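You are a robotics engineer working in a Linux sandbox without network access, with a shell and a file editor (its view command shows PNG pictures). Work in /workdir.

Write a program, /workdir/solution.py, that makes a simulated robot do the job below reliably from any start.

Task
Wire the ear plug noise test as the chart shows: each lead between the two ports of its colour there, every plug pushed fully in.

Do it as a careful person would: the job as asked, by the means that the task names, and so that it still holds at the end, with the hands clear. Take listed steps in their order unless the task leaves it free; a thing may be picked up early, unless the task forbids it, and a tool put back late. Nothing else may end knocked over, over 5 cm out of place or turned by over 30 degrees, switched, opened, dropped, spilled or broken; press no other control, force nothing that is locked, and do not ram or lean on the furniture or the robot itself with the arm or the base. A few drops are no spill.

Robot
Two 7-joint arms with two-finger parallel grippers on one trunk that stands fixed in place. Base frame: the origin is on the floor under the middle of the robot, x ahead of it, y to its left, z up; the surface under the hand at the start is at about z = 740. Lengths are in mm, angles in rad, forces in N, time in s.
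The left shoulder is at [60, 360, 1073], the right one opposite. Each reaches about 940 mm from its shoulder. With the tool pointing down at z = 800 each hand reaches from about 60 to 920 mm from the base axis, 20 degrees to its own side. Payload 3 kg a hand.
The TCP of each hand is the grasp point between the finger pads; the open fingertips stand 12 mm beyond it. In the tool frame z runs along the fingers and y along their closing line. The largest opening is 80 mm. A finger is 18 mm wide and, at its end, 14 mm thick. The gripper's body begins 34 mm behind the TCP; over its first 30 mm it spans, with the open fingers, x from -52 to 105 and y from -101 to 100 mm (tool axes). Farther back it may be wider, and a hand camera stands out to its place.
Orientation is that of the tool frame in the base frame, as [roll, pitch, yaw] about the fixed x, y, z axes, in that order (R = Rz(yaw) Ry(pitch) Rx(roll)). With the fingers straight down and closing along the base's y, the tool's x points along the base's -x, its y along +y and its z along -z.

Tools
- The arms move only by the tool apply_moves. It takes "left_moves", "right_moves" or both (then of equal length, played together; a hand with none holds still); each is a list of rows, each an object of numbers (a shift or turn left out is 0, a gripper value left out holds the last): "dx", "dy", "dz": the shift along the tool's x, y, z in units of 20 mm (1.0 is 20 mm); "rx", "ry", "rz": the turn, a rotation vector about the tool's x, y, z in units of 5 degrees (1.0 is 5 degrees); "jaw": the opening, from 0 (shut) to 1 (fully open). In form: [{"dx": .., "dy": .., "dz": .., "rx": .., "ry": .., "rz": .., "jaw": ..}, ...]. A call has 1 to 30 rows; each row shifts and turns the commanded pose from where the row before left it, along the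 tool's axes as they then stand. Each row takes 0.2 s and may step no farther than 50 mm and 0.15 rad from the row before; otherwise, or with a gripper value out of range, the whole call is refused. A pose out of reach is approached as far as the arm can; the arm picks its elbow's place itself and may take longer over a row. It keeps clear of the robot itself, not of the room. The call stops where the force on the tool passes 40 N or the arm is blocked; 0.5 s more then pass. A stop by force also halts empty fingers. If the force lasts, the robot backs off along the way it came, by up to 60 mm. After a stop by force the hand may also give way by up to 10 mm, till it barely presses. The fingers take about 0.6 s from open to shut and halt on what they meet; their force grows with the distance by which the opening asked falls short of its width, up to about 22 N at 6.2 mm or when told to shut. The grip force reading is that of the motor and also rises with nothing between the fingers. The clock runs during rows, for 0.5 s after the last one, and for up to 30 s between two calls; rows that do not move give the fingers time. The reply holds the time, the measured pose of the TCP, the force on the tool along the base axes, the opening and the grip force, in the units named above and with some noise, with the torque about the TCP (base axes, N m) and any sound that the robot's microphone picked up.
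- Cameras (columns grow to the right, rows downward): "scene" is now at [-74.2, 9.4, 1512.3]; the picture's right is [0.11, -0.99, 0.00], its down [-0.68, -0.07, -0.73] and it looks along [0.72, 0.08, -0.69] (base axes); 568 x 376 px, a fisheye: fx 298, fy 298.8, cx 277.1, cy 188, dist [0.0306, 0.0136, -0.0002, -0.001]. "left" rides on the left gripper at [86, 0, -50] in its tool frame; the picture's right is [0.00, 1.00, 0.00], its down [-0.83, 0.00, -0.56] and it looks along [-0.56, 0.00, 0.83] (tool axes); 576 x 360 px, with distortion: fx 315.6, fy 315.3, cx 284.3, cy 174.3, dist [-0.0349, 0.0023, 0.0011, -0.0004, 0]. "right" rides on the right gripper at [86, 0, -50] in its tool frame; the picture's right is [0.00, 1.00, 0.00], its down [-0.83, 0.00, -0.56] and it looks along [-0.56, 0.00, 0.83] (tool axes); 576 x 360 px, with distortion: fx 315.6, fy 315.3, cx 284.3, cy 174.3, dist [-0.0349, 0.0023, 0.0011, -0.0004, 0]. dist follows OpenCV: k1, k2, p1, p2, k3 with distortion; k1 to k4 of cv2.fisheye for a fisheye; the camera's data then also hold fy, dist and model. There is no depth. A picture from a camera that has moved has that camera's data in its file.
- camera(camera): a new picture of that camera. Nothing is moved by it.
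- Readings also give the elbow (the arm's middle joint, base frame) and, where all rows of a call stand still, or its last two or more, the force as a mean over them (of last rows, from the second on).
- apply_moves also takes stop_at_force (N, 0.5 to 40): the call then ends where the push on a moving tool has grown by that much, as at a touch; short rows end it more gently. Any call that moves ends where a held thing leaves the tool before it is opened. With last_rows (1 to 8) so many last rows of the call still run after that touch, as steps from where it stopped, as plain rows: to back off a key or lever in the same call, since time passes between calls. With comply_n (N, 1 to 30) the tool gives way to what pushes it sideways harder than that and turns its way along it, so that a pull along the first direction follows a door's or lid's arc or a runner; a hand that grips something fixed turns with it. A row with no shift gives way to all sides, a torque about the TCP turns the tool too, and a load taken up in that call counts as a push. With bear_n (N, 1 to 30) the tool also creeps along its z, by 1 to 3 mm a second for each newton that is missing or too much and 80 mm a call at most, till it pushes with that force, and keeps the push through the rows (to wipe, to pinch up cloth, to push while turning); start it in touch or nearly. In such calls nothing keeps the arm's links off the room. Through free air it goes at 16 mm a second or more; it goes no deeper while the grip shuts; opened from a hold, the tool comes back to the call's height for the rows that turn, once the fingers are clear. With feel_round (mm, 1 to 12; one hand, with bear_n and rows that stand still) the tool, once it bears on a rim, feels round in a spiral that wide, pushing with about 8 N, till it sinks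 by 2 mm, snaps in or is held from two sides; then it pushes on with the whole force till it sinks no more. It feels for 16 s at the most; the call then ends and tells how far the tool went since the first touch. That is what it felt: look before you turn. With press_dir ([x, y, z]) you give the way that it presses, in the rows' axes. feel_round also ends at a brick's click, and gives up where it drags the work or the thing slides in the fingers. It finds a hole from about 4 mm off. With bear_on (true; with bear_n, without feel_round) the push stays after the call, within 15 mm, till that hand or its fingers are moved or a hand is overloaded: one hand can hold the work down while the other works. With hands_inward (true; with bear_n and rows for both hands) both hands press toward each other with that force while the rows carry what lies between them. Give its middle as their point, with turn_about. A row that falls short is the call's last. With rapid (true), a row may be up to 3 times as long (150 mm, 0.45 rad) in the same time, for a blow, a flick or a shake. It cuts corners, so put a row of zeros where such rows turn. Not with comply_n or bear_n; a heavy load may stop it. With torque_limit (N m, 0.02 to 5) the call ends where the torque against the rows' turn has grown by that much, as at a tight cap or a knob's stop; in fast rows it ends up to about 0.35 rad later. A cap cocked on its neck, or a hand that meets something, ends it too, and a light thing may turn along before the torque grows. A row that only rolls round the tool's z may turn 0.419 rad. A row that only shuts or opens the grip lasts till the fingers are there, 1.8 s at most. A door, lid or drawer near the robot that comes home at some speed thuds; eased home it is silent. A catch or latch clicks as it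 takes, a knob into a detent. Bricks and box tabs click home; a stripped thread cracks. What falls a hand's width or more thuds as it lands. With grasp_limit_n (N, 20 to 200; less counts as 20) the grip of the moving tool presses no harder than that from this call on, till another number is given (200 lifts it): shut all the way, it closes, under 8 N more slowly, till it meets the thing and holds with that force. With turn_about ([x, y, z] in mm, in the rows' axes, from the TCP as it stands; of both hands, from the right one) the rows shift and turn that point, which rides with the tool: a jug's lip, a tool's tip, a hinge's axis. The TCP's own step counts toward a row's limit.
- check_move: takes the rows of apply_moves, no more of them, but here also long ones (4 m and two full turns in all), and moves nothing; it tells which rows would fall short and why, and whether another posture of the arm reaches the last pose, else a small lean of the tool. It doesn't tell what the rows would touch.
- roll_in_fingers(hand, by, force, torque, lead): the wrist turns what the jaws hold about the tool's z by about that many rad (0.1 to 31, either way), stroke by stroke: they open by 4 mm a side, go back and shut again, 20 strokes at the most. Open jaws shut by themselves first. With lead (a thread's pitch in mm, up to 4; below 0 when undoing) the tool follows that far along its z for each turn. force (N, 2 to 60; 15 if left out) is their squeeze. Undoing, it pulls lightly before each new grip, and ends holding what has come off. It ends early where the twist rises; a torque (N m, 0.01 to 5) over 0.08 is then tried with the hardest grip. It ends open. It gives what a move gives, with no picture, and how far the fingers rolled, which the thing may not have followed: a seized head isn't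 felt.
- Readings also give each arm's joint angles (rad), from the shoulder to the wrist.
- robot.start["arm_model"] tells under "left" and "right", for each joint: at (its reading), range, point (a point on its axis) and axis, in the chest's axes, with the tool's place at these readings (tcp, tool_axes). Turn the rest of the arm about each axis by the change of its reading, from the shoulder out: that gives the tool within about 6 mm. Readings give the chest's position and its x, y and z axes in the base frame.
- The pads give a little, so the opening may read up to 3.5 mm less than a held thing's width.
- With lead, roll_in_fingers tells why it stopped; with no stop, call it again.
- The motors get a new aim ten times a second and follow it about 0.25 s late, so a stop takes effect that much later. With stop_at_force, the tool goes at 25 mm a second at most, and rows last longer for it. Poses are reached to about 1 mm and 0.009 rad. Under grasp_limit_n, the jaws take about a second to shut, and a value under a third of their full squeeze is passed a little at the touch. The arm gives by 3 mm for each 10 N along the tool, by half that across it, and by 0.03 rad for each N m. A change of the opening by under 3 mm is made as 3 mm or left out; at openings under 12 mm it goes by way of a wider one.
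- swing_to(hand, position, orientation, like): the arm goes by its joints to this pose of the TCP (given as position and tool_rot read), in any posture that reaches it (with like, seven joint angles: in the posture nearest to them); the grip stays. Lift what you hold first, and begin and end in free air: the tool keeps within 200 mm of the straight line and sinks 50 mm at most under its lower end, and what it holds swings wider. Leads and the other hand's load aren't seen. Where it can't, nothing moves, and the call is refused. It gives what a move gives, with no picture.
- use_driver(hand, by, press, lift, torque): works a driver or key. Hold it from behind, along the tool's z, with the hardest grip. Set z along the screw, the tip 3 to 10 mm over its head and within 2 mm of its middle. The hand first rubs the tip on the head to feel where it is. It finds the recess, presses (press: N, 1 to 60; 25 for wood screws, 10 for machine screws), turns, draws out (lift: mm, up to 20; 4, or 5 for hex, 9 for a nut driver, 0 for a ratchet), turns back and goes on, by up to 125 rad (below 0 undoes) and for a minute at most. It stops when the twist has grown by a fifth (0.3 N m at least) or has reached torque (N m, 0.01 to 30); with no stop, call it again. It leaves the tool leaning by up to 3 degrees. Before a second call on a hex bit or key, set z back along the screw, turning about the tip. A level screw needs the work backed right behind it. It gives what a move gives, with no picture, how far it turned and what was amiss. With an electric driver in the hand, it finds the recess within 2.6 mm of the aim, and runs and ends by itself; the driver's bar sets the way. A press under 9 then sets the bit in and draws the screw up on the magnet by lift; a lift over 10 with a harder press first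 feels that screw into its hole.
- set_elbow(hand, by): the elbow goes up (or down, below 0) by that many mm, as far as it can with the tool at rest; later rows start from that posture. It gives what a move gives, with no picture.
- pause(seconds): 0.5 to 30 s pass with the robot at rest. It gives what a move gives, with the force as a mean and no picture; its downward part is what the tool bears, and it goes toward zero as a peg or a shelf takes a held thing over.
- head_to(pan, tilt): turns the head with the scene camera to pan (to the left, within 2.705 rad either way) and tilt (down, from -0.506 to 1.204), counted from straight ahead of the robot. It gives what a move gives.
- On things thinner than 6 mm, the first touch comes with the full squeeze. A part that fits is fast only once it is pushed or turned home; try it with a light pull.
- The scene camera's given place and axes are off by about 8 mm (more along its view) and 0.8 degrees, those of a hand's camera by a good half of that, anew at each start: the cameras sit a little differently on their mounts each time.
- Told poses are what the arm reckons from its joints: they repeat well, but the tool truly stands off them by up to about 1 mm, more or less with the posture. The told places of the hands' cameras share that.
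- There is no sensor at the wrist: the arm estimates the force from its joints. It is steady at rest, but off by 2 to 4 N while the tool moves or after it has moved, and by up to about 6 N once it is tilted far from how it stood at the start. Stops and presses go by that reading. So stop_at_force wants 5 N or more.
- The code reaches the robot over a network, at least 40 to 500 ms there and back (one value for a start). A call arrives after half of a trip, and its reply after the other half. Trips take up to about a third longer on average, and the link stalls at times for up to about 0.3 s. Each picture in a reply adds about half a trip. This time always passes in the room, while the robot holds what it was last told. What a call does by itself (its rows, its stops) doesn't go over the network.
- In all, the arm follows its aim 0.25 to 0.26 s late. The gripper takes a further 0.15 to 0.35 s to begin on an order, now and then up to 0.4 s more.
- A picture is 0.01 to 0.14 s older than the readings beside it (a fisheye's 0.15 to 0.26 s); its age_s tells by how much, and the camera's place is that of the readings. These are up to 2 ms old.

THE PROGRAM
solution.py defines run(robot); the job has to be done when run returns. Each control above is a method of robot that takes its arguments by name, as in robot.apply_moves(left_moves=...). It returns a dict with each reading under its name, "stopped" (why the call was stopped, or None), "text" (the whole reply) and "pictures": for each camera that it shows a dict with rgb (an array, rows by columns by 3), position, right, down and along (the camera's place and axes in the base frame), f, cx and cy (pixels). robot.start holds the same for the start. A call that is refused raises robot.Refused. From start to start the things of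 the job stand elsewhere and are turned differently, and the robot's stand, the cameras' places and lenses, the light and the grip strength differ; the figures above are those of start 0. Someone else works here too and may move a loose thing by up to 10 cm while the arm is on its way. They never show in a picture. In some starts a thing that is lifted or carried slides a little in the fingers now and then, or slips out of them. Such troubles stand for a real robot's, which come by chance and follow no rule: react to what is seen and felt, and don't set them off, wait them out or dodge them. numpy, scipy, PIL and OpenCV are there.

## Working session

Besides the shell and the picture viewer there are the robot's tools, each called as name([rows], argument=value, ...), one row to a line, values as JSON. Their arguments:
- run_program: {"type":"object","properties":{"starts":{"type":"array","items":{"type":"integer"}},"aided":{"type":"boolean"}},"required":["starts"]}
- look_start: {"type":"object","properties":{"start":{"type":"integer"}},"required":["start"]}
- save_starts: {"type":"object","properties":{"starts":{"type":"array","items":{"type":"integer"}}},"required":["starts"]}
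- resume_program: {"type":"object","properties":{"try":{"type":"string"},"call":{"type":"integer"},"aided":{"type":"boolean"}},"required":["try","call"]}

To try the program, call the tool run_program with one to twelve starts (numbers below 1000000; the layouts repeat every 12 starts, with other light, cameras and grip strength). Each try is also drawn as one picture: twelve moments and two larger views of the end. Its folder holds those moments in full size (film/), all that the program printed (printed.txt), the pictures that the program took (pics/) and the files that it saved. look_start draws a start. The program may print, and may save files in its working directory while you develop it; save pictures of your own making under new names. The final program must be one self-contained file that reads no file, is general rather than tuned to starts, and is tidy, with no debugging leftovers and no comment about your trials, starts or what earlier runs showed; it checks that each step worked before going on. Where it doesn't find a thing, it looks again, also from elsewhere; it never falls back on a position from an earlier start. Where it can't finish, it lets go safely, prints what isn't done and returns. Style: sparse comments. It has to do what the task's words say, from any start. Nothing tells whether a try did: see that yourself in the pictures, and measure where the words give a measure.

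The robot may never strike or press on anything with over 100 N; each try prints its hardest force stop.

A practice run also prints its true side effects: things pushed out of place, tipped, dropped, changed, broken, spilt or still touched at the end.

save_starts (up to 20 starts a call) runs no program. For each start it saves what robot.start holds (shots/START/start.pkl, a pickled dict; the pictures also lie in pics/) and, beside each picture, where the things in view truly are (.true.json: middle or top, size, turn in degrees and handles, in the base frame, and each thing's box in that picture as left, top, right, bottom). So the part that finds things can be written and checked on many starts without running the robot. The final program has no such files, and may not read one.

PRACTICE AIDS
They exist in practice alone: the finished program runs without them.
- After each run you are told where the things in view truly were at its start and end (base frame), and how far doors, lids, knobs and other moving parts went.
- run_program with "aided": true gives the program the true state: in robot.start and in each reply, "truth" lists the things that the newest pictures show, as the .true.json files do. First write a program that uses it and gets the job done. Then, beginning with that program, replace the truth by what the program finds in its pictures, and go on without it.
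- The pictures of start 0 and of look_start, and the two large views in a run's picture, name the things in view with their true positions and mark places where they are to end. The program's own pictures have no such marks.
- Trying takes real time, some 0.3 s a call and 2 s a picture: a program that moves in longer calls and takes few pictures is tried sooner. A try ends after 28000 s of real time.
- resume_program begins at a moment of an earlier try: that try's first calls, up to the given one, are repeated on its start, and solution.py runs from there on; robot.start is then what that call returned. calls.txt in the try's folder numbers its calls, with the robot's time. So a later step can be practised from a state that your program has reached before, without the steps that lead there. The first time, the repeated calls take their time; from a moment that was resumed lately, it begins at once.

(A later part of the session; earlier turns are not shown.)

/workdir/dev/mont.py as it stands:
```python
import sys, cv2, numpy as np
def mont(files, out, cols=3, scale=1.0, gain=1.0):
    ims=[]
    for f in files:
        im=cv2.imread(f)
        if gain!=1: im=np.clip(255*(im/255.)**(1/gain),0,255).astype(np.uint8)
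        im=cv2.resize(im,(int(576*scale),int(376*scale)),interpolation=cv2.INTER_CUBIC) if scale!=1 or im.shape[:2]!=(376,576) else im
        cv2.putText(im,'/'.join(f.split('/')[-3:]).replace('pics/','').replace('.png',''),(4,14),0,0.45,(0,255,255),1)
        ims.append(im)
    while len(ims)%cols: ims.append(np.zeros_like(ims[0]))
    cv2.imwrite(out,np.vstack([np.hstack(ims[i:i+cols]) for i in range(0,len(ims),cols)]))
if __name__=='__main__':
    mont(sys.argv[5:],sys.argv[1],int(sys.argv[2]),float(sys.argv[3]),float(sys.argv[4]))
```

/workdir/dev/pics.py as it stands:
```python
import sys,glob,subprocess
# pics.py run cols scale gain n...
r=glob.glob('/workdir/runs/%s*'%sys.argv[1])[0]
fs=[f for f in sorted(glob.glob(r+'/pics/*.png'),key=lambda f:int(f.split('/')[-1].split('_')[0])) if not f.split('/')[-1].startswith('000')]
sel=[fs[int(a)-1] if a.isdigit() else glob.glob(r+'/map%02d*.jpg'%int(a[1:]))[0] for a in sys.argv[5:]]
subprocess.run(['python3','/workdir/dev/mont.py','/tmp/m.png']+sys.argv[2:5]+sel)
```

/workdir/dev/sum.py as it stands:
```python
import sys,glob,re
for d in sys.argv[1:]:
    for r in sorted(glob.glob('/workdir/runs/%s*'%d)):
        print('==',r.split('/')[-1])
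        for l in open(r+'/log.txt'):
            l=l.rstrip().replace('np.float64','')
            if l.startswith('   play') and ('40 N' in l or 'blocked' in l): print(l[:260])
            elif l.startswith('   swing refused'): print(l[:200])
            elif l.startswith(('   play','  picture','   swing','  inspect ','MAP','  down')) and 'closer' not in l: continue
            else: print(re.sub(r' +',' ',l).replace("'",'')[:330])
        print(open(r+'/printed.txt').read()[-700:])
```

View /workdir/runs/021_start57/film.png

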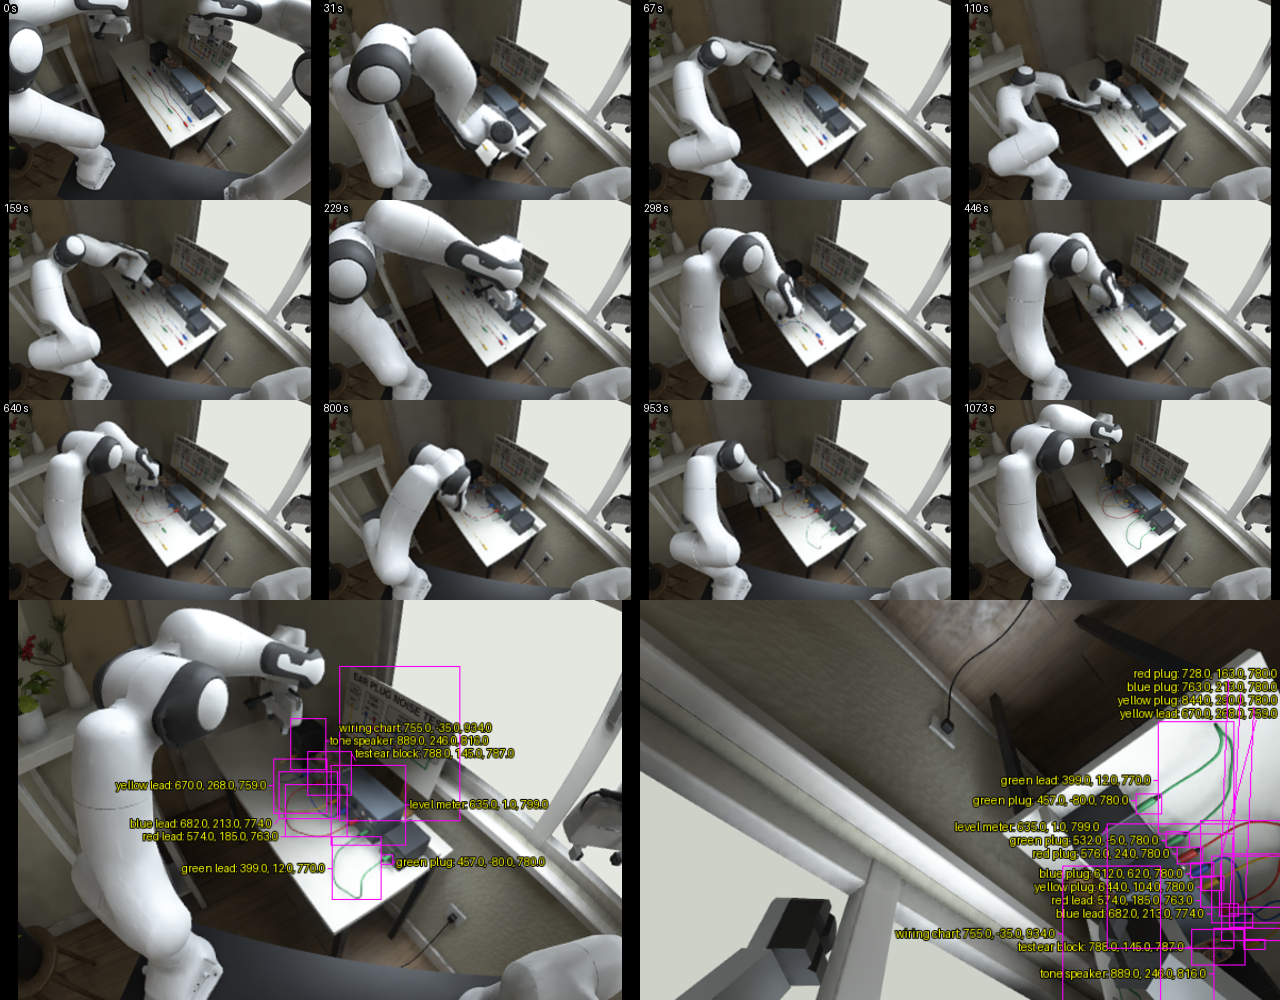

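```bash
cd /workdir && grep -n "grip blue 104" -A32 runs/021_start57/log.txt | cut -c1-260
```

```text
296:  grip blue 104.0 72.0 -41 -> test ears LEFT back 0
297-   play 1 {} [684.9 219.3 755.4] F [ 0.3 -1.   1.7] op 13.8 q [-0.3  0.9  0.5  2.1  0.1 -0.1 -0.8]  
298-   play 11 {'stop_at_force': 9} [698.4 276.5 832.5] F [-1.6  0.6  1.6] op 13.8 q [-0.6  0.7  0.7  2.1  0.   0.1 -0.9]  
299-   play 1 {} [698.3 277.4 817.5] F [-0.8 -0.3  3.6] op 13.8 q [-0.6  0.7  0.6  2.1  0.   0.1 -0.9]  
300-  picture 50 left
301-  held [ 0.2 -1.4 -0.6] 0.47
302-  ring off left -0.28 up -0.19 like 0.98 score 1.00
303-   play 4 {} [724.4 252.6 787.4] F [-0.8  1.2  2.1] op 13.8 q [-0.4  0.8  0.6  2.  -0.   0.1 -0.9]  
304-   play 1 {} [731.3 246.4 787.9] F [-0.8  1.8  1.9] op 13.8 q [-0.4  0.9  0.6  1.9 -0.   0.1 -0.9]  
305-   play 14 {'stop_at_force': 6} [740.2 236.6 787.7] F [-1.4  0.5  3.3] op 13.8 q [-0.4  0.9  0.5  1.9 -0.   0.1 -0.9]  
306-  poke 0 0 depth 8.3 side -0.2 up -0.5
307-   play 6 {'stop_at_force': 28} [747.8 229.5 787.2] F [-2.1  1.4  2.2] op 13.8 q [-0.3  0.9  0.5  1.9  0.   0.1 -0.8]  stopped in row 6 (left hand): TOUCH; the commanded pose now lies on the row's line, as far along as the tool got
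308-  pushed test ears LEFT  slid -15.3
309-   play 1 {'stop_at_force': 26} [747.7 229.5 787.2] F [-0.1  0.7 -0.9] op 13.8 q [-0.3  0.9  0.5  1.9 -0.   0.1 -0.8]  
310-   play 1 {} [747.3 230.1 787.7] F [-0.9  0.5  1.4] op 25.8 q [-0.3  0.9  0.5  1.9 -0.   0.1 -0.8]  
311-   play 7 {} [714.5 261.1 858. ] F [-0.7  0.5  1.1] op 25.8 q [-0.5  0.7  0.7  2.1  0.   0.1 -0.9]  
312-  picture 51 left
313-   play 5 {} [655.7 319.8 970.1] F [-0.2  0.9  1.1] op 25.8 q [-0.7  0.2  0.8  2.2  0.1  0.5 -0.9]  
314-   swing [0.3 0.7 0.4] [-0.   0.1  0.1] q [ 0.1  0.4 -0.1  1.6 -0.1  1.3 -0.8] 
315-  picture 52 left
316-   swing [-0.5 -0.8  0.3] [-0.2  0.3  0.1] q [ 0.3  0.   0.   2.1 -0.1  1.2 -0.4] 
317-  picture 53 left
318-   swing [-0.6 -0.2  0. ] [ 0.1  0.1 -0. ] q [ 0.7 -0.2  0.1  2.4 -0.   1.2 -0.1] 
319-  picture 54 left
320-  inspect test ears LEFT [10.5  0.   0. ] 0.69
321-   play 9 {} [693.  226.7 916.1] F [ 0.3 -0.4  1.8] op 25.8 q [ 0.4  0.5 -0.2  1.8  0.1  0.9 -0.7]  
322-  picture 55 left
323-  ring off left -0.47 up 0.32 like 0.92 score 0.81
324-  inspect closer test ears LEFT [10.  -0.5  0. ] 0.73 True
325-   play 2 {} [749.2 282.1 915.2] F [0.2 1.  1. ] op 25.8 q [ 0.3  0.6 -0.2  1.6  0.1  0.9 -0.8]  
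326-  picture 56 left
327-  inspect closer test ears LEFT [10.5 -0.5  2. ] 0.73 True
328-  inspect level meter LEFT [-0.5  0.   0. ] 0.59
```

```bash
cd /workdir && python3 dev/sum.py 021_start61 | grep -v "ring off\|push back\|shut in" | cut -c1-230
```

```text
== 021_start61
sockets [3, 6, 6, 6, 6, 5, 5, 4] mount [0.04552, 3.37655, 5.20963, 0.00113, -0.00832, -0.00012]
 level meter [636.3 80.9 780.4] -45.0
 test ears [760.9 225.7 780.2] -44.5
 speaker [882.1 317.8 779.9] -49.6
 battery pack [491.1 -37.7 780.8] -49.1
sockets [3, 6, 6, 6, 6, 5, 4, 3] mount [-0.13359, 3.96069, 4.9712, 0.00234, -0.00763, -0.00106]
 level meter [637.1 79.8 780.6] -45.0
 test ears [779.1 207.5 780.4] -44.8
 speaker [883.3 311.3 780.1] -45.3
 battery pack [500.9 -55.9 781. ] -44.3
limits (array([-328., 31.]), array([488., 239.]))
options [(r, 322, 62, 38, 1, 0), (r, -135, 69, -129, 1, 0), (y, 349, 171, 61, 2, 0), (y, -90, 38, -126, 2, 0), (g, 253, 222, 72, 0, 0), (g, -191, 156, -137, 0, 0), (b, 187, 31, 23, 0, 0), (b, -261, 120, -141, 0, 0)]
 lay blue at (152, 210, 34)
 pinch 130.0 51.0 deg -37 tilt 16 open 57 over 36 fwd True cost 4.5
options [(r, 322, 62, 38, 0, 0), (r, -133, 70, -130, 0, 0), (y, 349, 171, 60, 1, 0), (y, -90, 38, -125, 1, 0), (g, -190, 157, -138, 1, 0), (g, 253, 222, 72, 1, 0), (b, 141, 239, 81, 0, 0), (b, -288, 89, -124, 0, 0)]
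 lay red at (-76, 208, -136)
 pinch -86.0 76.0 deg -82 tilt 24 open 39 over 24 fwd True cost 3.3
options [(r, -70, 207, -131, 0, 0), (r, 332, 43, 27, 0, 0), (y, 350, 171, 60, 1, 0), (y, -84, 25, -107, 1, 0), (g, -191, 156, -137, 2, 0), (g, 254, 222, 73, 2, 0), (b, 142, 240, 81, 0, 0), (b, -288, 89, -124, 0, 0)]
 lay blue at (-259, 164, -96) regrip
 pinch -284.0 89.0 deg -94 tilt 24 open 36 over -20 fwd True cost 0.5
 regrip: off [-0.3 -0.5 0.1]
 grip blue -250.0 172.0 -96 -> level meter LEFT back 0
SETBACK the blue lead is not in the fingers
options [(r, -76, 217, -139, 0, 0), (r, 333, 43, 29, 0, 0), (y, 350, 172, 60, 1, 0), (y, -84, 25, -108, 1, 0), (g, 253, 223, 74, 1, 0), (g, -190, 156, -137, 1, 0), (b, 126, 234, 86, 0, 0), (b, -305, 144, -106, 0, 0)]
 grip blue 118.0 229.0 86 -> test ears LEFT back 0.0
 held [-3. 1.9 -0. ] 0.82
 held [-3.2 2.1 0.2] 0.81
 poke 0 0 depth 7.5 side 0.3 up -0.2
 push [1.1 0.1 0.3] snap F [-9.7 -1.3 0.2]
 pushed test ears LEFT snap slid -2.9
options [(r, -80, 208, -157, 1, 0), (r, 343, 37, 19, 1, 0), (y, 350, 171, 60, 2, 0), (y, -84, 26, -109, 2, 0), (g, -190, 156, -136, 2, 0), (g, 253, 222, 72, 2, 0), (b, -213, 170, -125, 0, 0)]
 lay blue at (-64, 110, -76) regrip
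 pinch -226.0 168.0 deg -154 tilt 0 open 36 over -35 fwd True cost 2.3
 regrip: off [-0.8 0.4 3.4]
SETBACK the fingers met something above the table
options [(r, 361, 45, 16, 1, 0), (r, 51, 275, -160, 1, 0), (y, 350, 172, 60, 2, 0), (y, -85, 25, -107, 2, 0), (g, 253, 222, 72, 2, 0), (g, -188, 123, -128, 2, 0), (b, -61, 113, -76, 0, 0)]
 lay blue at (-128, 182, -107) regrip
 pinch -61.0 112.0 deg -76 tilt 0 open 22 over -26 fwd True cost -0.8
 regrip: off [-0.4 -0.4 -0. ]
 grip blue -118.0 188.0 -107 -> level meter LEFT back 0
 held [-0.8 2.4 1. ] 0.77
 poke 0 0 depth 2.1 side 0.9 up -0.3
 again depth 8.6 False F [ 1. 2.5 -1.8]
 push [ 0.3 0.5 -0.7] snap F [-9.9 3. -0.1]
 pushed level meter LEFT snap slid -3.7
options [(r, 336, 55, 22, 0, 0), (r, 58, 274, -170, 0, 0), (y, 350, 171, 60, 1, 0), (y, -84, 26, -106, 1, 0), (g, 253, 222, 71, 1, 0), (g, -187, 123, -127, 1, 0)]
 lay red at (-259, 72, -62)
 pinch 286.0 71.0 deg -19 tilt 8 open 39 over 28 fwd True cost 4.9
   play 1 {} [849.8 377.3 752.9] F [ 0.8 -1.9  0.6] op 2.2 q [ 0.   1.2 -0.1  1.1  0.2  0.8 -0.5]  stopped in row 1 (left hand): the force on the tool passed its limit at 40 N (the readings are from after the stop); the commanded 
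options [(r, -222, 96, -75, 0, 0), (r, -9, 144, 95, 0, 0), (y, 350, 172, 59, 0, 0), (y, -84, 26, -109, 0, 0), (g, 253, 223, 72, 1, 0), (g, -187, 124, -128, 1, 0)]
 lay yellow at (-100, 201, -140)
 pinch -2.0 70.0 deg -82 tilt 24 open 25 over 68 fwd True cost 3.8
options [(r, -212, 112, -81, 0, 0), (r, -19, 281, -48, 0, 0), (y, 265, 151, 96, 0, 0), (y, -88, 138, -105, 0, 0), (g, 255, 224, 71, 2, 0), (g, -181, 129, -141, 2, 0)]
 lay yellow at (-172, 196, -138)
 pinch -85.0 141.0 deg -90 tilt 0 open 24 over -20 fwd True cost 1.7
options [(r, -211, 110, -75, 1, 0), (r, -22, 284, 136, 1, 0), (y, -164, 196, -139, 0, 0), (y, 248, 143, 67, 0, 0), (g, 255, 223, 71, 2, 0), (g, -181, 128, -140, 2, 0)]
 lay red at (-279, 60, -43) regrip
 pinch -210.0 112.0 deg -74 tilt 0 open 22 over -23 fwd True cost -1.0
 regrip: off [ 0.1 0.5 -0.2]
 grip red -280.0 72.0 -43 -> level meter RIGHT back 0
 held [-11.2 2.4 2. ] 0.45
 trouble with plug in hand: the red plug has slipped in the fingers
SETBACK the red plug has slipped in the fingers
options [(r, -227, 101, -64, 0, 0), (r, -11, 152, 97, 0, 0), (y, -141, 196, -111, 0, 0), (y, 236, 109, 68, 0, 0), (g, 259, 225, 76, 2, 0), (g, -175, 125, -142, 2, 0)]
SETBACK the red lead cant be taken where it was meant to be
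options [(r, -227, 102, -64, 0, 0), (r, -11, 152, 97, 0, 0), (y, -141, 196, -110, 0, 0), (y, 236, 109, 67, 0, 0), (g, 259, 225, 76, 2, 0), (g, -175, 125, -142, 2, 0)]
SETBACK the red lead cant be taken where it was meant to be
options [(r, -227, 102, -64, 0, 0), (r, -11, 152, 97, 0, 0), (y, -141, 196, -111, 0, 0), (y, 236, 109, 68, 0, 0), (g, 259, 225, 75, 2, 0), (g, -175, 125, -143, 2, 0)]
SETBACK the red lead cant be taken where it was meant to be
options [(r, -226, 102, -64, 0, 0), (r, -11, 153, 98, 0, 0), (y, -141, 196, -111, 0, 0), (y, 236, 109, 67, 0, 0), (g, 259, 226, 75, 2, 0), (g, -175, 125, -141, 2, 0)]
 grip red -223.0 113.0 -64 -> level meter RIGHT back 0.0
 held [0.6 2.6 0.2] 0.69
 poke 0 0 depth 8.6 side 0.3 up 0.5
 push [ 0.1 0.3 -0.9] snap F [-12.2 1.8 0.9]
 pushed level meter RIGHT snap slid -3.9
options [(y, -135, 199, -107, 0, 0), (y, 236, 108, 67, 0, 0), (g, 260, 226, 75, 0, 0), (g, -175, 125, -142, 0, 0)]
 grip yellow -127.0 204.0 -106 -> level meter TONE back 0.0
 held [-1.8 2.4 0.3] 0.70
 held [-2.2 2.2 0.8] 0.69
 held [2.2 2. 0.7] 0.68
 trouble with plug in hand: the level meter TONE socket is not where it was
SETBACK the level meter TONE socket is not where it was
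 level meter [636.9 79.7 780.6] -45.1
options [(y, -132, 192, -114, 0, 0), (y, 273, 85, 42, 0, 0), (g, 259, 225, 75, 0, 0), (g, -175, 125, -141, 0, 0)]
 grip yellow -123.0 196.0 -113 -> level meter TONE back 0.0
 held [1.4 1.9 0.6] 0.77
 held [2.4 2.3 0.7] 0.74
 poke 0 0 depth 4.4 side 0.8 up -0.5
 again depth 7.8 False F [-7. 0.5 0.2]
 push [-0.4 0.4 0.1] snap F [-11.4 -0.5 2.6]
 pushed level meter TONE snap slid -4.4
options [(y, 359, 61, 51, 0, 0), (g, 259, 226, 75, 0, 0), (g, -175, 125, -141, 0, 0)]
 grip green -166.0 124.0 -142 -> level meter POWER back 0.0
 held [-0. 1.9 0.8] 0.71
 poke 0 0 depth 1.2 side 0.3 up -0.8
 again depth 5.1 False F [-0.6 -0.2 1.3]
 push [ 0.4 -0.3 0.1] snap F [-8.6 0.1 2.7]
 pushed level meter POWER snap slid -3.6
options [(y, 359, 61, 52, 0, 0), (g, 223, 210, 56, 0, 0)]
 grip green 212.0 209.0 57 -> battery pack POWER back 0.0
 held [-6.2 2.1 1.2] 0.71
 held [-6. 2.2 1.7] 0.71
 poke 0 0 depth 6.0 side 0.4 up -0.4
 push [-0.8 -0.1 0.1] None F [-16. 1.6 2.6]
 push [ 3. -0. 0.2] snap F [-11.8 1.5 1.1]
 pushed battery pack POWER snap slid -1.0
options [(y, 361, 61, 50, 0, 0)]
 lay yellow at (361, 111, 20)
 pinch 285.0 55.0 deg -20 tilt 24 open 57 over 52 fwd True cost 3.4
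options [(y, 366, 128, 36, 0, 0)]
 grip yellow 355.0 130.0 36 -> speaker INPUT back 0.0
 held [-6.4 1.9 1. ] 0.77
 poke 0 0 depth 6.0 side 0.1 up -0.1
 push [-2. 0.7 0.2] None F [-14.7 -4. 1. ]
 push [2.1 0.5 0.3] snap F [-10.2 -1. 1.1]
 pushed speaker INPUT snap slid -1.9
options []
 inspect closer speaker INPUT [-1. -0.5 -2. ] 0.68 False
 inspect closer test ears LEFT [-1. 0.5 0. ] 0.71 False
 inspect closer level meter TONE [-2.5 0. 0. ] 0.71 False
 inspect closer level meter LEFT [-2. 0.5 0. ] 0.67 False
 inspect closer level meter RIGHT [-2.5 0.5 0. ] 0.72 False
 inspect closer level meter POWER [-3.5 0.5 0. ] 0.73 False
 inspect closer battery pack POWER [-3.5 0.5 0. ] 0.63 False
options []
options []
Setback: the blue lead is not in the fingers
Setback: the fingers met something above the table
Setback: the red plug has slipped in the fingers
Setback: the red lead can't be taken where it was meant to be
Setback: the red lead can't be taken where it was meant to be
Setback: the red lead can't be taken where it was meant to be
Setback: the level meter TONE socket is not where it was
Not done: no plug is seated in test ears RIGHT
```

```bash
cd /workdir && ls runs/021_start61/*.jpg | wc -l; grep "MAP\|SETBACK\|  grip\|  pinch" runs/021_start61/log.txt | cut -c1-90 | head -50; python3 dev/pics.py 021_start61 2 0.85 1 m1 m3 m5 m6 m7 m9 m11 m13
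```

```text
43
MAP map01_survey clock 271.3
MAP map02_close clock 275.8
  pinch 130.0 51.0 deg -37 tilt 16 open 57 over 36 fwd True cost 4.5
MAP map03_survey clock 329.7
MAP map04_close clock 335.5
  pinch -86.0 76.0 deg -82 tilt 24 open 39 over 24 fwd True cost 3.3
MAP map05_survey clock 380.4
MAP map06_close clock 387.4
  pinch -284.0 89.0 deg -94 tilt 24 open 36 over -20 fwd True cost 0.5
  grip blue -250.0 172.0 -96 -> level meter LEFT back 0
SETBACK the blue lead is not in the fingers
MAP map07_survey clock 433.0
MAP map08_close clock 440.5
  grip blue 118.0 229.0 86 -> test ears LEFT back 0.0
MAP map09_survey clock 493.1
MAP map10_close clock 499.5
  pinch -226.0 168.0 deg -154 tilt 0 open 36 over -35 fwd True cost 2.3
SETBACK the fingers met something above the table
MAP map11_survey clock 546.4
MAP map12_close clock 553.0
  pinch -61.0 112.0 deg -76 tilt 0 open 22 over -26 fwd True cost -0.8
  grip blue -118.0 188.0 -107 -> level meter LEFT back 0
MAP map13_survey clock 625.4
MAP map14_close clock 630.5
  pinch 286.0 71.0 deg -19 tilt 8 open 39 over 28 fwd True cost 4.9
MAP map15_survey clock 702.1
MAP map16_close clock 707.9
  pinch -2.0 70.0 deg -82 tilt 24 open 25 over 68 fwd True cost 3.8
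MAP map17_survey clock 759.5
MAP map18_close clock 766.0
  pinch -85.0 141.0 deg -90 tilt 0 open 24 over -20 fwd True cost 1.7
MAP map19_survey clock 805.8
MAP map20_close clock 812.4
  pinch -210.0 112.0 deg -74 tilt 0 open 22 over -23 fwd True cost -1.0
  grip red -280.0 72.0 -43 -> level meter RIGHT back 0
SETBACK the red plug has slipped in the fingers
MAP map21_survey clock 891.0
MAP map22_close clock 896.9
SETBACK the red lead can't be taken where it was meant to be
MAP map23_survey clock 910.5
MAP map24_close clock 917.1
SETBACK the red lead can't be taken where it was meant to be
MAP map25_survey clock 931.3
MAP map26_close clock 938.2
SETBACK the red lead can't be taken where it was meant to be
MAP map27_survey clock 953.4
MAP map28_close clock 960.2
  grip red -223.0 113.0 -64 -> level meter RIGHT back 0.0
MAP map29_survey clock 1010.2
MAP map30_close clock 1016.6
```

View /tmp/m.png

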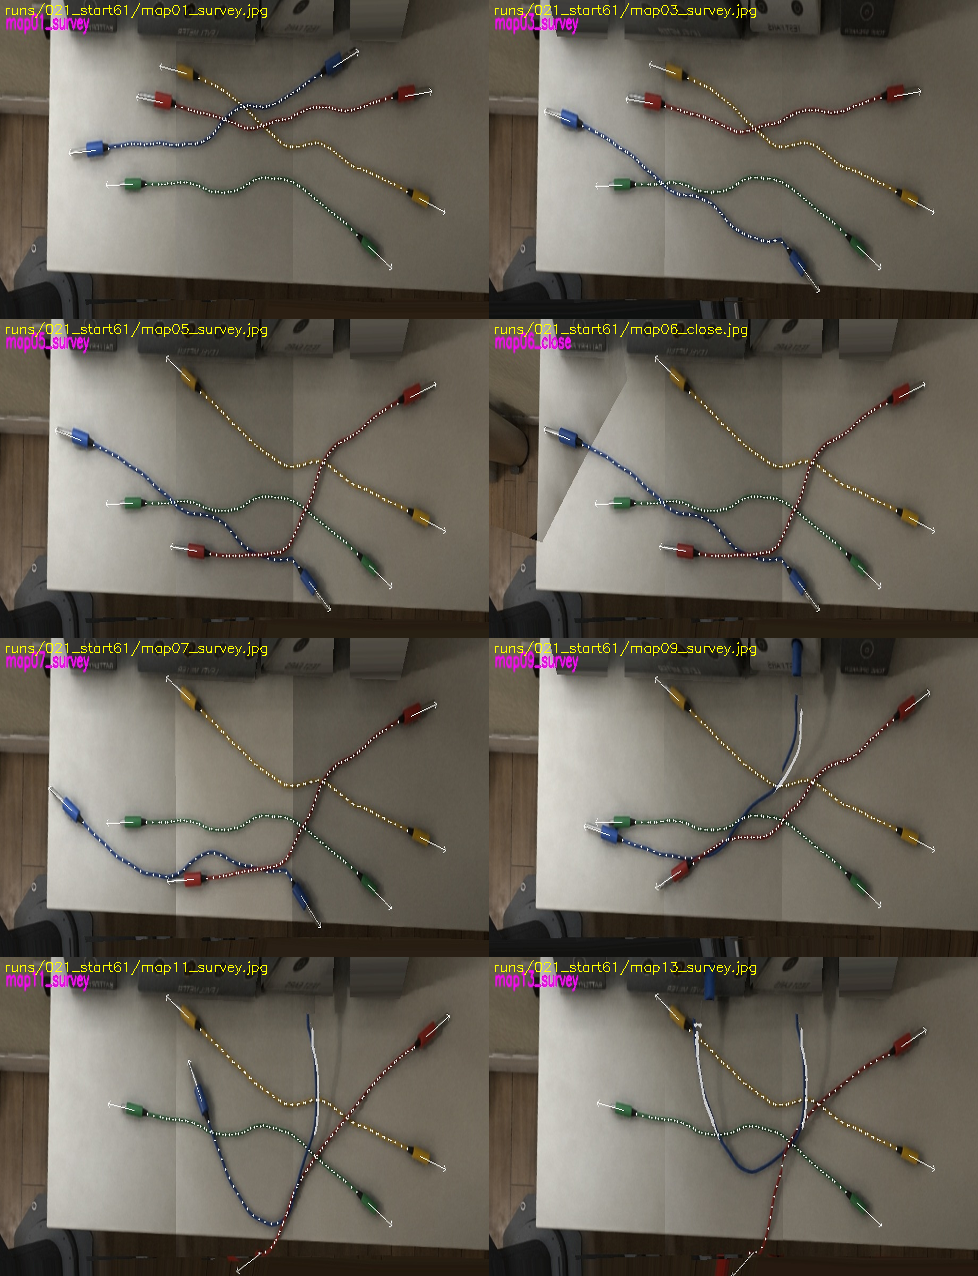

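```bash
cd /workdir && python3 dev/pics.py 021_start61 2 0.85 1 m15 m17 m19 m21 m22 m29 m33 m42
```

```text
(no output)
```

View /tmp/m.png

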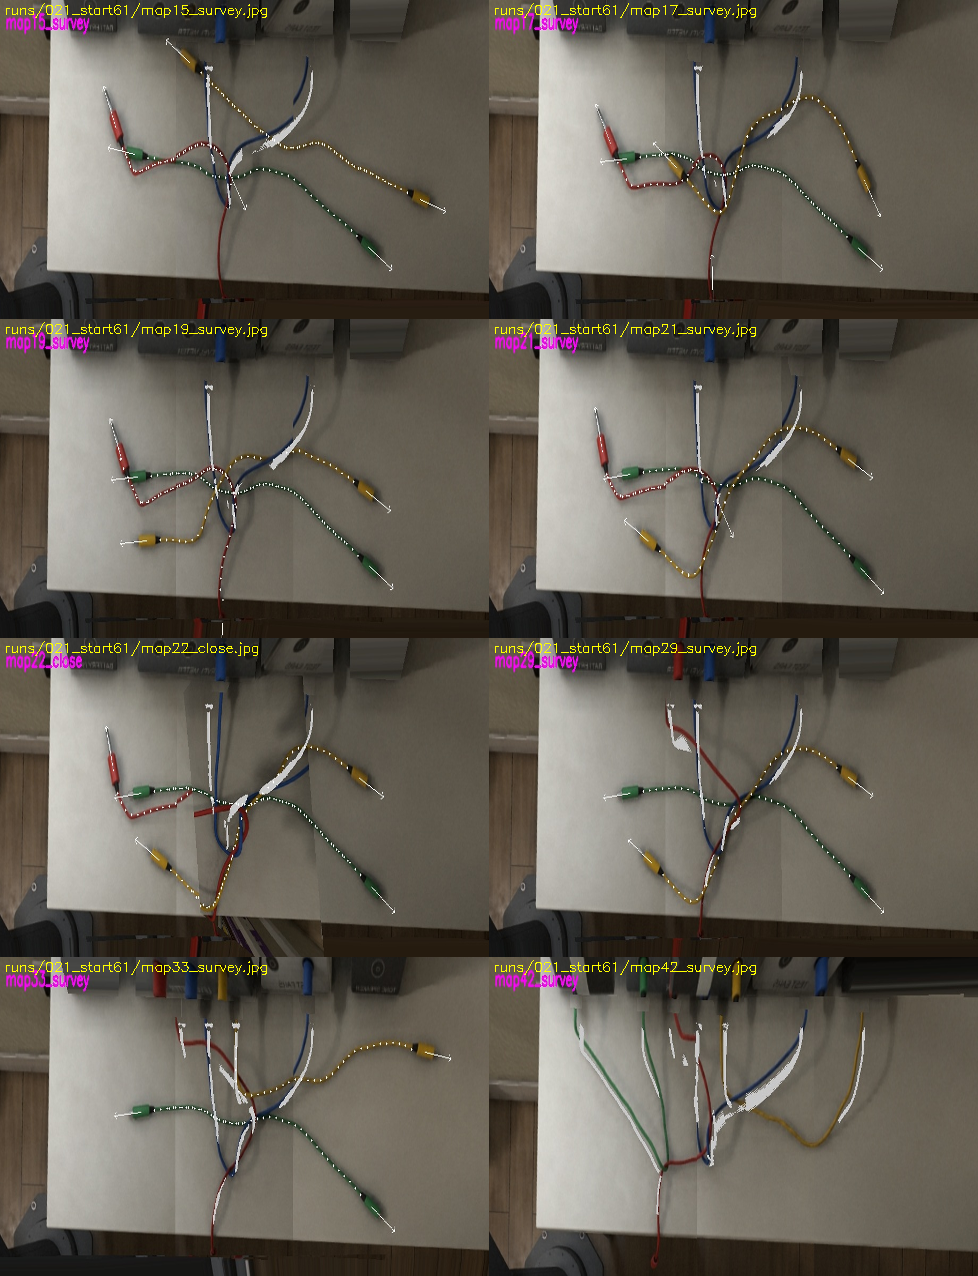

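```bash
cd /workdir && python3 dev/sum.py 021_start66 | grep -v "ring off\|push back\|shut in" | cut -c1-200 | head -90
```

```text
== 021_start66
sockets [3, 3, 4, 4, 5, 3, 3, 3] mount [2.92475, -2.77125, 3.21836, -0.00342, 0.00083, -0.0071]
 level meter [670.9 42.7 780.5] -45.0
 test ears [822.8 180.8 780.5] -45.0
 speaker [903. 302.4 780.5] -47.6
 battery pack [540.1 -88.1 780.5] -45.1
sockets [3, 3, 3, 4, 4, 4, 3, 3] mount [2.26766, -2.75779, 2.97419, -0.00314, 0.00196, -0.00707]
 level meter [671.3 41.8 780.4] -44.9
 test ears [823.2 180.1 780.6] -45.0
 speaker [923.4 280.3 780.7] -45.3
 battery pack [540.6 -89.4 780.4] -44.3
limits (array([-329., 35.]), array([451., 239.]))
options [(r, -235, 104, -136, 1, 0), (r, 225, 97, 41, 1, 0), (y, 311, 182, 46, 1, 0), (y, -145, 133, -132, 1, 0), (g, -63, 62, -144, 0, 0), (g, -236, 135, -130, 0, 0), (b, 209, 57, 48, 1, 0), (b, -250
 lay blue at (-203, 184, -138)
 pinch -155.0 43.0 deg -62 tilt 24 open 80 over 72 fwd True cost 5.3
options [(r, 224, 97, 41, 2, 0), (r, -235, 104, -136, 2, 0), (y, 311, 182, 45, 2, 0), (y, -145, 133, -131, 2, 0), (g, -228, 139, -109, 1, 0), (g, -62, 42, -111, 1, 0), (b, -186, 227, -161, 0, 0), (b, 
 lay blue at (136, 61, -30)
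 pinch 131.0 41.0 deg -28 tilt 24 open 80 over 56 fwd True cost 5.2
options [(r, 224, 97, 41, 2, 0), (r, -235, 104, -136, 2, 0), (y, 310, 182, 47, 2, 0), (y, -145, 133, -132, 2, 0), (g, -228, 139, -109, 1, 0), (g, -62, 43, -111, 1, 0), (b, -179, 230, -170, 0, 0), (b, 
 lay blue at (110, 60, -40) regrip
 pinch 110.0 77.0 deg -54 tilt 0 open 28 over -23 fwd True cost -1.0
 regrip: off [-0. -0.4 0.4]
 grip blue 109.0 72.0 -40 -> test ears LEFT back 0
 held [ 9.4 -1.1 -0.5] 0.76
 trouble with plug in hand: the blue plug has slipped in the fingers
SETBACK the blue plug has slipped in the fingers
options [(r, -235, 104, -137, 2, 0), (r, 224, 97, 41, 2, 0), (y, 311, 182, 47, 2, 0), (y, -145, 133, -132, 2, 0), (g, -228, 139, -108, 1, 0), (g, -63, 43, -111, 1, 0), (b, -180, 230, -170, 0, 0), (b, 
 grip blue 107.0 65.0 -74 -> test ears LEFT back 0.0
 held [-1. -0.9 -0.2] 0.76
 poke 0 0 depth 7.4 side 0.8 up -0.0
 pushed test ears LEFT slid -13.4
 inspect closer test ears LEFT [ 9. -0.5 0. ] 0.69 True
 inspect closer test ears LEFT [9.5 0. 0. ] 0.66 True
options [(r, 224, 97, 42, 2, 0), (r, -235, 104, -136, 2, 0), (y, 310, 182, 46, 1, 0), (y, -145, 133, -131, 1, 0), (g, -228, 139, -108, 1, 0), (g, -62, 43, -112, 1, 0), (b, -180, 230, -171, 0, 0), (b, 
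SETBACK the blue lead cant be taken where it was meant to be
options [(r, 224, 97, 43, 2, 0), (r, -235, 104, -136, 2, 0), (y, 311, 182, 46, 1, 0), (y, -145, 133, -131, 1, 0), (g, -228, 139, -109, 1, 0), (g, -62, 43, -111, 1, 0), (b, -180, 230, -171, 0, 0), (b, 
SETBACK the blue lead cant be taken where it was meant to be
options [(r, -235, 104, -136, 2, 0), (r, 224, 97, 42, 2, 0), (y, 311, 182, 46, 2, 0), (y, -145, 132, -130, 2, 0), (g, -228, 138, -109, 1, 0), (g, -62, 43, -113, 1, 0), (b, -180, 230, -171, 0, 0), (b, 
SETBACK the blue lead cant be taken where it was meant to be
options [(r, 225, 97, 41, 2, 0), (r, -235, 104, -136, 2, 0), (y, 311, 182, 46, 1, 0), (y, -145, 133, -131, 1, 0), (g, -228, 139, -109, 1, 0), (g, -63, 43, -111, 1, 0), (b, -180, 230, -171, 0, 0), (b, 
 grip blue -170.0 225.0 -170 -> level meter LEFT back 0.0
 held [-2.2 -1.4 0.2] 0.79
 poke 0 0 depth 8.5 side 0.2 up 0.5
 push [ 0.3 -0.4 -0.7] snap F [-15.5 -6.1 2.9]
 pushed level meter LEFT snap slid -3.7
options [(r, 224, 97, 41, 2, 0), (r, -235, 104, -137, 2, 0), (y, 310, 182, 47, 1, 0), (y, -145, 133, -131, 1, 0), (g, -228, 139, -109, 1, 0), (g, -63, 42, -112, 1, 0), (b, 153, 75, -31, 0, 0)]
 lay blue at (269, 134, 13)
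 pinch 137.0 120.0 deg -44 tilt 8 open 25 over 20 fwd True cost 1.8
SETBACK the blue lead is not in the fingers
options [(r, 224, 97, 44, 2, 0), (r, -235, 104, -138, 2, 0), (y, 310, 181, 46, 2, 0), (y, -145, 133, -131, 2, 0), (g, -228, 139, -109, 1, 0), (g, -62, 42, -110, 1, 0), (b, 153, 75, -30, 0, 0)]
 lay blue at (276, 134, 15)
 pinch 128.0 134.0 deg -17 tilt 8 open 15 over 36 fwd True cost 2.0
SETBACK the blue lead is not in the fingers
options [(r, -235, 104, -136, 2, 0), (r, 224, 97, 40, 2, 0), (y, 311, 182, 47, 1, 0), (y, -145, 132, -131, 1, 0), (g, -228, 138, -107, 1, 0), (g, -62, 42, -111, 1, 0), (b, 153, 75, -30, 0, 0)]
 lay blue at (269, 134, 13)
 pinch 136.0 119.0 deg -44 tilt 8 open 25 over 20 fwd True cost 3.3
SETBACK the blue lead is not in the fingers
options [(r, -235, 104, -136, 2, 0), (r, 224, 97, 41, 2, 0), (y, 311, 182, 46, 2, 0), (y, -145, 133, -131, 2, 0), (g, -228, 139, -108, 1, 0), (g, -62, 42, -113, 1, 0), (b, 153, 75, -30, 0, 0)]
 lay blue at (276, 134, 15)
 pinch 129.0 134.0 deg -17 tilt 8 open 15 over 36 fwd True cost 3.5
SETBACK the blue lead is not in the fingers
options [(r, 224, 97, 40, 2, 0), (r, -235, 104, -136, 2, 0), (y, 310, 182, 45, 2, 0), (y, -145, 133, -131, 2, 0), (g, -228, 139, -109, 1, 0), (g, -62, 43, -111, 1, 0), (b, 152, 76, -30, 0, 0)]
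 lay blue at (276, 134, 15)
 pinch 86.0 190.0 deg 24 tilt 8 open 15 over 108 fwd True cost 4.6
SETBACK the lead is caught on something
 inspect closer level meter LEFT [ 4.5 12.5 -7. ] 0.62 False
 inspect closer level meter LEFT [ 4.5 12. -5. ] 0.61 False
 push [-4.1 0.3 -1.1] None F [-24.7 -2.9 3.9]
 push [-2.1 -1.2 -1.1] None F [-26.3 -4.1 2.3]
 push [ 2.4 -4.6 -1.3] None F [-27.4 -9.7 1. ]
 pushed level meter LEFT slid -1.3
options [(r, -235, 104, -136, 2, 0), (r, 225, 97, 41, 2, 0), (y, 311, 182, 45, 1, 0), (y, -145, 132, -131, 1, 0), (g, -228, 139, -108, 1, 0), (g, -62, 42, -111, 1, 0), (b, 90, 165, 75, 1, 0)]
SETBACK the green lead cant be taken where it was meant to be
options [(r, 224, 97, 40, 2, 0), (r, -235, 104, -138, 2, 0), (y, 311, 182, 47, 2, 0), (y, -145, 133, -132, 2, 0), (g, -228, 139, -109, 1, 0), (g, -63, 42, -108, 1, 0), (b, 140, 79, -67, 0, 0)]
 lay blue at (269, 134, 13)
 pinch 155.0 121.0 deg -63 tilt 8 open 15 over 16 fwd True cost 1.5
SETBACK the lead is caught on something
options [(r, -235, 104, -136, 2, 0), (r, 224, 97, 43, 2, 0), (y, 311, 182, 46, 1, 0), (y, -145, 133, -131, 1, 0), (g, -228, 139, -109, 1, 0), (g, -63, 42, -105, 1, 0), (b, 145, 78, -59, 0, 0)]
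 lay blue at (276, 134, 15)
 pinch 156.0 138.0 deg -39 tilt 8 open 25 over 36 fwd True cost 2.3
SETBACK the blue lead is not in the fingers
options [(r, -235, 104, -136, 1, 0), (r, 224, 97, 42, 1, 0), (y, 310, 182, 46, 2, 0), (y, -145, 133, -131, 2, 0), (g, -228, 139, -108, 1, 0), (g, -63, 42, -110, 1, 0), (b, 146, 78, -57, 0, 0)]
 lay blue at (269, 134, 13)
 pinch 149.0 180.0 deg -31 tilt 8 open 25 over 80 fwd True cost 3.5
SETBACK the blue lead is not in the fingers
options [(r, 224, 97, 41, 2, 0), (r, -235, 104, -139, 2, 0), (y, 310, 181, 46, 2, 0), (y, -145, 133, -131, 2, 0), (g, -228, 139, -108, 1, 0), (g, -63, 43, -110, 1, 0), (b, 146, 79, -58, 0, 0)]
 lay blue at (269, 134, 13)
 pinch 154.0 135.0 deg -65 tilt 8 open 15 over 32 fwd True cost 3.4
   play 1 {} [749.9 301.  753.6] F [-1.4 -0.6  1. ] op 8.0 q [-0.   0.9  0.1  1.6  0.1  0.6 -1.2]  stopped in row 1 (left hand): the force on the tool passed its limit at 40 N (the readings are from a
SETBACK the blue lead is not in the fingers
```

```bash
cd /workdir && grep -H "pushed" runs/01[5-9]*/log.txt runs/02*/log.txt | grep -v snap | cut -c1-150; grep -n "grip blue 107" -A22 runs/021_start66/log.txt | cut -c1-200; grep -h -B3 "pushed test ears LEFT" runs/01[6-9]*/log.txt runs/020*/log.txt | grep "play" | cut -c1-170
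```

```text
runs/021_start57/log.txt:  pushed test ears LEFT  slid -15.3
runs/021_start66/log.txt:  pushed test ears LEFT  slid -13.4
runs/021_start66/log.txt:  pushed level meter LEFT  slid -1.3
runs/021_start66/log.txt:  pushed level meter LEFT  slid -7.5
runs/021_start66/log.txt:  pushed level meter LEFT  slid -6.3
246:  grip blue 107.0 65.0 -74 -> test ears LEFT back 0.0
247-   play 1 {} [764.  218.2 755.1] F [-1.9 -0.5  7.3] op 14.0 q [-0.2  1.   0.4  1.6  0.5  0.5 -1.7]  
248-   play 13 {'stop_at_force': 9} [769.2 278.  832.8] F [-1.7  0.1  0.8] op 14.0 q [-0.2  0.7  0.3  1.8  0.6  0.3 -1.3]  
249-   play 1 {} [769.  277.7 818.1] F [-1.6 -0.3 -0.6] op 14.0 q [-0.2  0.8  0.3  1.8  0.6  0.3 -1.3]  
250-  picture 44 left
251-  held [-1.  -0.9 -0.2] 0.76
252-  ring off left 0.00 up -0.11 like 0.98 score 1.00
253-   play 4 {} [794.3 252.2 788.8] F [-1.2 -0.4 -0.4] op 14.0 q [-0.1  0.9  0.3  1.6  0.6  0.3 -1.3]  
254-   play 1 {} [801.3 245.5 788.3] F [-1.5 -1.  -1.4] op 14.0 q [-0.1  0.9  0.3  1.6  0.6  0.3 -1.3]  
255-   play 14 {'stop_at_force': 6} [810.5 237.6 788.1] F [-1.5 -0.5 -0.8] op 14.0 q [-0.   0.9  0.2  1.6  0.6  0.3 -1.2]  
256-  poke 0 0 depth 7.4 side 0.8 up -0.0
257-   play 6 {'stop_at_force': 28} [819.9 228.4 787.5] F [-9.3  2.9  1.3] op 14.0 q [-0.   1.   0.2  1.5  0.5  0.3 -1.2]  stopped in row 6 (left hand): TOUCH; the commanded pose now lies on the row's
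258-  pushed test ears LEFT  slid -13.4
259-   play 1 {'stop_at_force': 26} [819.6 228.3 787.2] F [-1.5 -1.4 -1.8] op 14.0 q [-0.   1.   0.2  1.5  0.5  0.3 -1.2]  
260-   play 1 {} [819.8 228.9 787.8] F [-1.7 -0.7 -0.2] op 25.9 q [-0.   1.   0.2  1.5  0.5  0.3 -1.2]  
261-   play 7 {} [786.9 261.2 857.9] F [-0.8 -0.7  0.7] op 25.9 q [-0.1  0.7  0.3  1.7  0.6  0.3 -1.2]  
262-  picture 45 left
263-   play 5 {} [726.4 321.7 969.4] F [-1.4 -0.9  1.1] op 25.9 q [-0.1  0.4  0.1  1.9  0.4  0.6 -1. ]  
264-   play 1 {} [729.  322.4 970.3] F [-2.2 -0.8  1.5] op 25.9 q [-0.1  0.4  0.1  1.9  0.4  0.6 -1. ]  
265-   swing [-0.1  0.1 -0.8] [-0.3 -0.  -0. ] q [ 0.1  0.7 -0.1  1.2 -0.1  1.4 -0.8] 
266-  picture 46 left
267-   swing [ 0.1 -0.1  0.4] [0.  0.1 0.2] q [ 0.3  0.2  0.   1.9 -0.1  1.2 -0.5] 
268-  picture 47 left
```

```bash
cd /workdir && python3 dev/pics.py 021_start57 2 1 1.3 49 50 51 55
```

```text
(no output)
```

View /tmp/m.png

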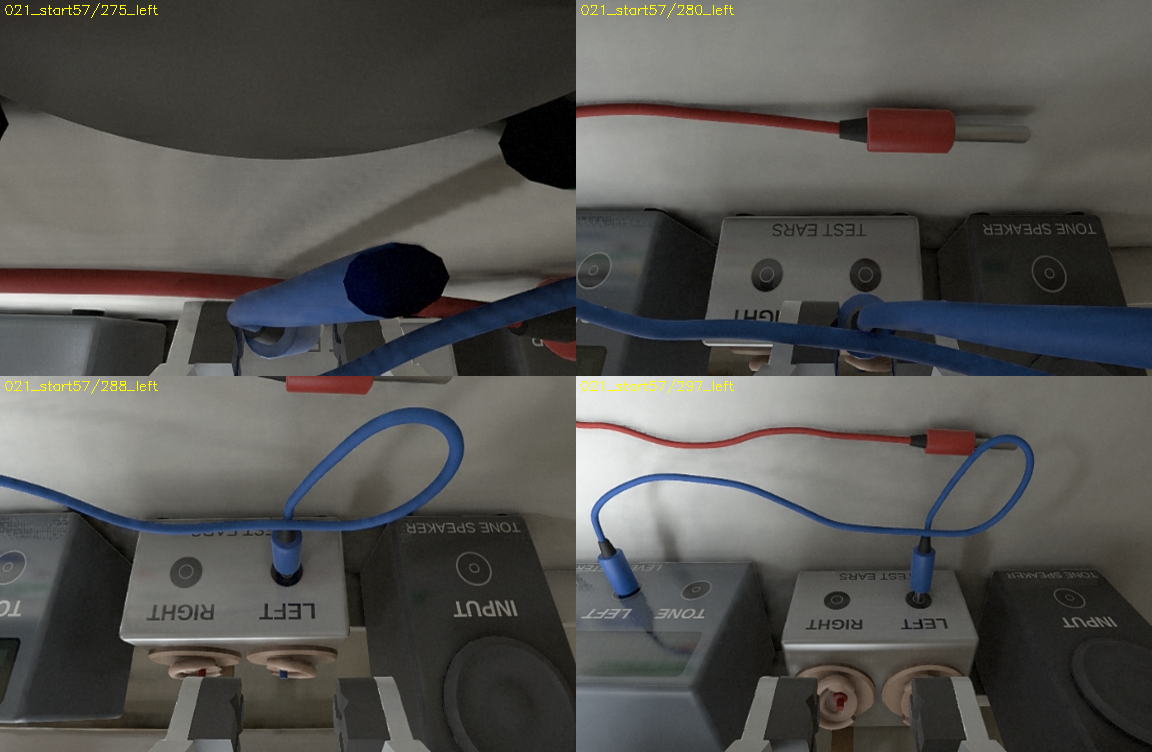

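```bash
cd /workdir && ls runs/021_start66/pics | sort -n | grep png | sed -n 46,49p; grep -n "" runs/021_start66/calls.txt | sed -n 262,282p | cut -c1-200
```

```text
221_left.png
234_left.png
243_left.png
247_left.png
262:262 512.3 s apply_moves
263:263 513.3 s apply_moves
264:264 514.3 s apply_moves
265:265 515.3 s apply_moves
266:266 516.4 s apply_moves
267:267 520.4 s apply_moves
268:268 521.8 s apply_moves
269:269 532.9 s apply_moves
270:270 533.8 s apply_moves
271:271 534.1 s camera
272:272 535.9 s apply_moves
273:273 536.9 s apply_moves
274:274 537.9 s apply_moves
275:275 539.0 s apply_moves
276:276 540.0 s apply_moves
277:277 543.3 s apply_moves
278:278 545.3 s apply_moves
279:279 546.2 s apply_moves
280:280 548.5 s apply_moves
281:281 550.6 s apply_moves
282:282 551.6 s apply_moves
```

```bash
cd /workdir && cp solution.py /tmp/sol021.py && cat > solution.py <<'EOF'
import numpy as np
from scipy.spatial.transform import Rotation
def run(robot):
    np.set_printoptions(precision=2, suppress=True, linewidth=200)
    r = robot.start
    R = Rotation.from_euler("xyz", r["left_tool_rot"]).as_matrix()
    inward = np.array([0.7071, -0.7071, 0]); left = np.array([0.7071, 0.7071, 0]); B = np.array([inward, left, [0, 0, 1]])
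    p0 = np.array(r["left_position"])
    def show(r): print(B @ (np.array(r["left_position"]) - p0), 'F', B @ r["left_contact_force"], 'T', B @ r["left_ft_torque"], r["left_joint angles"], r.get("heard"), (r["stopped"] or '')[:60])
    show(robot.pause(seconds=0.5))
    def mv(d, n):
        s = R.T @ (inward * d) / 20 / n
        return robot.apply_moves(left_moves=[dict(dx=s[0], dy=s[1], dz=s[2])] * n + [{}] * 2)
    show(mv(10, 5))
    for i in range(7):
        r = mv(2, 1); show(r)
        if r["stopped"]: break
    robot.camera(camera="left")
    robot.head_to(pan=0.25, tilt=0.7)
    robot.camera(camera="scene")
EOF
```

```text
(no output)
```

resume_program(try="021_start66", call=237)

```text
start 66: the program ran to its end; ended at 485 s after 12 calls; force stops 1, the hardest at 40 N; side effects: none; picture: runs/022_start66/film.png
truly, at the start (base frame, mm): yellow lead middle [681.0, 269.0, 743.0]; yellow plug middle [832.0, 445.0, 746.0], turned -42.0 degrees; yellow plug middle [533.0, 92.0, 746.0], turned 135.0 degrees; blue lead middle [684.0, 117.0, 743.0]; blue plug middle [850.0, 290.0, 747.0], turned 126.0 degrees; blue plug middle [518.0, -56.0, 748.0], turned -34.0 degrees; red lead middle [658.0, 167.0, 743.0]; red plug middle [834.0, 330.0, 747.0], turned 130.0 degrees; red plug middle [482.0, 4.0, 747.0], turned -36.0 degrees; green lead middle [615.0, 154.0, 747.0]; green plug middle [642.0, 99.0, 746.0], turned -55.0 degrees; green plug middle [467.0, 33.0, 746.0], turned -40.0 degrees; battery pack middle [579.0, -126.0, 784.0], turned -135.0 degrees; level meter middle [709.0, 6.0, 799.0], turned -135.0 degrees; wiring chart middle [844.0, -23.0, 934.0], turned -135.0 degrees
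truly, at the end (base frame, mm): yellow lead middle [681.0, 270.0, 743.0]; yellow plug middle [832.0, 445.0, 746.0], turned -33.0 degrees; yellow plug middle [533.0, 91.0, 746.0], turned 123.0 degrees; blue lead middle [618.0, 230.0, 754.0]; blue plug middle [831.0, 216.0, 779.0], turned -140.0 degrees; blue plug middle [424.0, 109.0, 748.0], turned 145.0 degrees; red lead middle [658.0, 167.0, 743.0]; red plug middle [834.0, 330.0, 748.0], turned 116.0 degrees; red plug middle [482.0, 4.0, 747.0], turned 123.0 degrees; green lead middle [584.0, 173.0, 748.0]; green plug middle [651.0, 86.0, 746.0], turned -24.0 degrees; green plug middle [469.0, 39.0, 746.0], turned -18.0 degrees; tone speaker middle [959.0, 246.0, 816.0], turned -135.0 degrees; test ear block middle [859.0, 145.0, 787.0], turned -135.0 degrees; wiring chart middle [844.0, -23.0, 934.0], turned -135.0 degrees; level meter middle [710.0, 5.0, 799.0], turned -135.0 degrees
[ 0.07 -0.07  0.3 ] F [-1.2  -2.33 -0.7 ] T [ 0.21 -0.24 -0.15] [0.072, 0.691, -0.072, 1.164, -0.105, 1.436, -0.775] None 
[10.18 -0.28  0.3 ] F [-2.97 -2.69  0.4 ] T [ 0.22 -0.35 -0.08] [0.077, 0.728, -0.068, 1.105, -0.103, 1.463, -0.768] None 
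[12.59 -0.57  0.5 ] F [-3.68 -2.69  1.2 ] T [ 0.18 -0.45 -0.11] [0.079, 0.735, -0.068, 1.091, -0.103, 1.468, -0.766] None 
[13.93 -0.21  0.2 ] F [-4.24 -3.25  1.  ] T [ 0.24 -0.49 -0.18] [0.079, 0.74, -0.068, 1.08, -0.103, 1.471, -0.764] None 
[16.12 -0.71  0.  ] F [-3.61 -4.03  2.  ] T [ 0.35 -0.47 -0.12] [0.08, 0.749, -0.066, 1.068, -0.103, 1.478, -0.763] None 
[18.46 -1.06 -0.5 ] F [-3.18 -3.32  1.4 ] T [ 0.19 -0.35 -0.14] [0.082, 0.757, -0.066, 1.054, -0.101, 1.484, -0.761] None 
[20.51 -0.42  0.2 ] F [-3.11 -2.97  1.6 ] T [ 0.15 -0.29 -0.06] [0.084, 0.768, -0.066, 1.035, -0.101, 1.492, -0.761] None 
[22.7  -0.64  0.1 ] F [-3.75 -2.76  1.3 ] T [ 0.16 -0.37 -0.03] [0.086, 0.777, -0.065, 1.021, -0.101, 1.497, -0.759] None 
[24.04 -0.42  0.2 ] F [-2.62 -3.04  1.  ] T [ 0.21 -0.26 -0.04] [0.086, 0.784, -0.065, 1.009, -0.101, 1.503, -0.759] None
```

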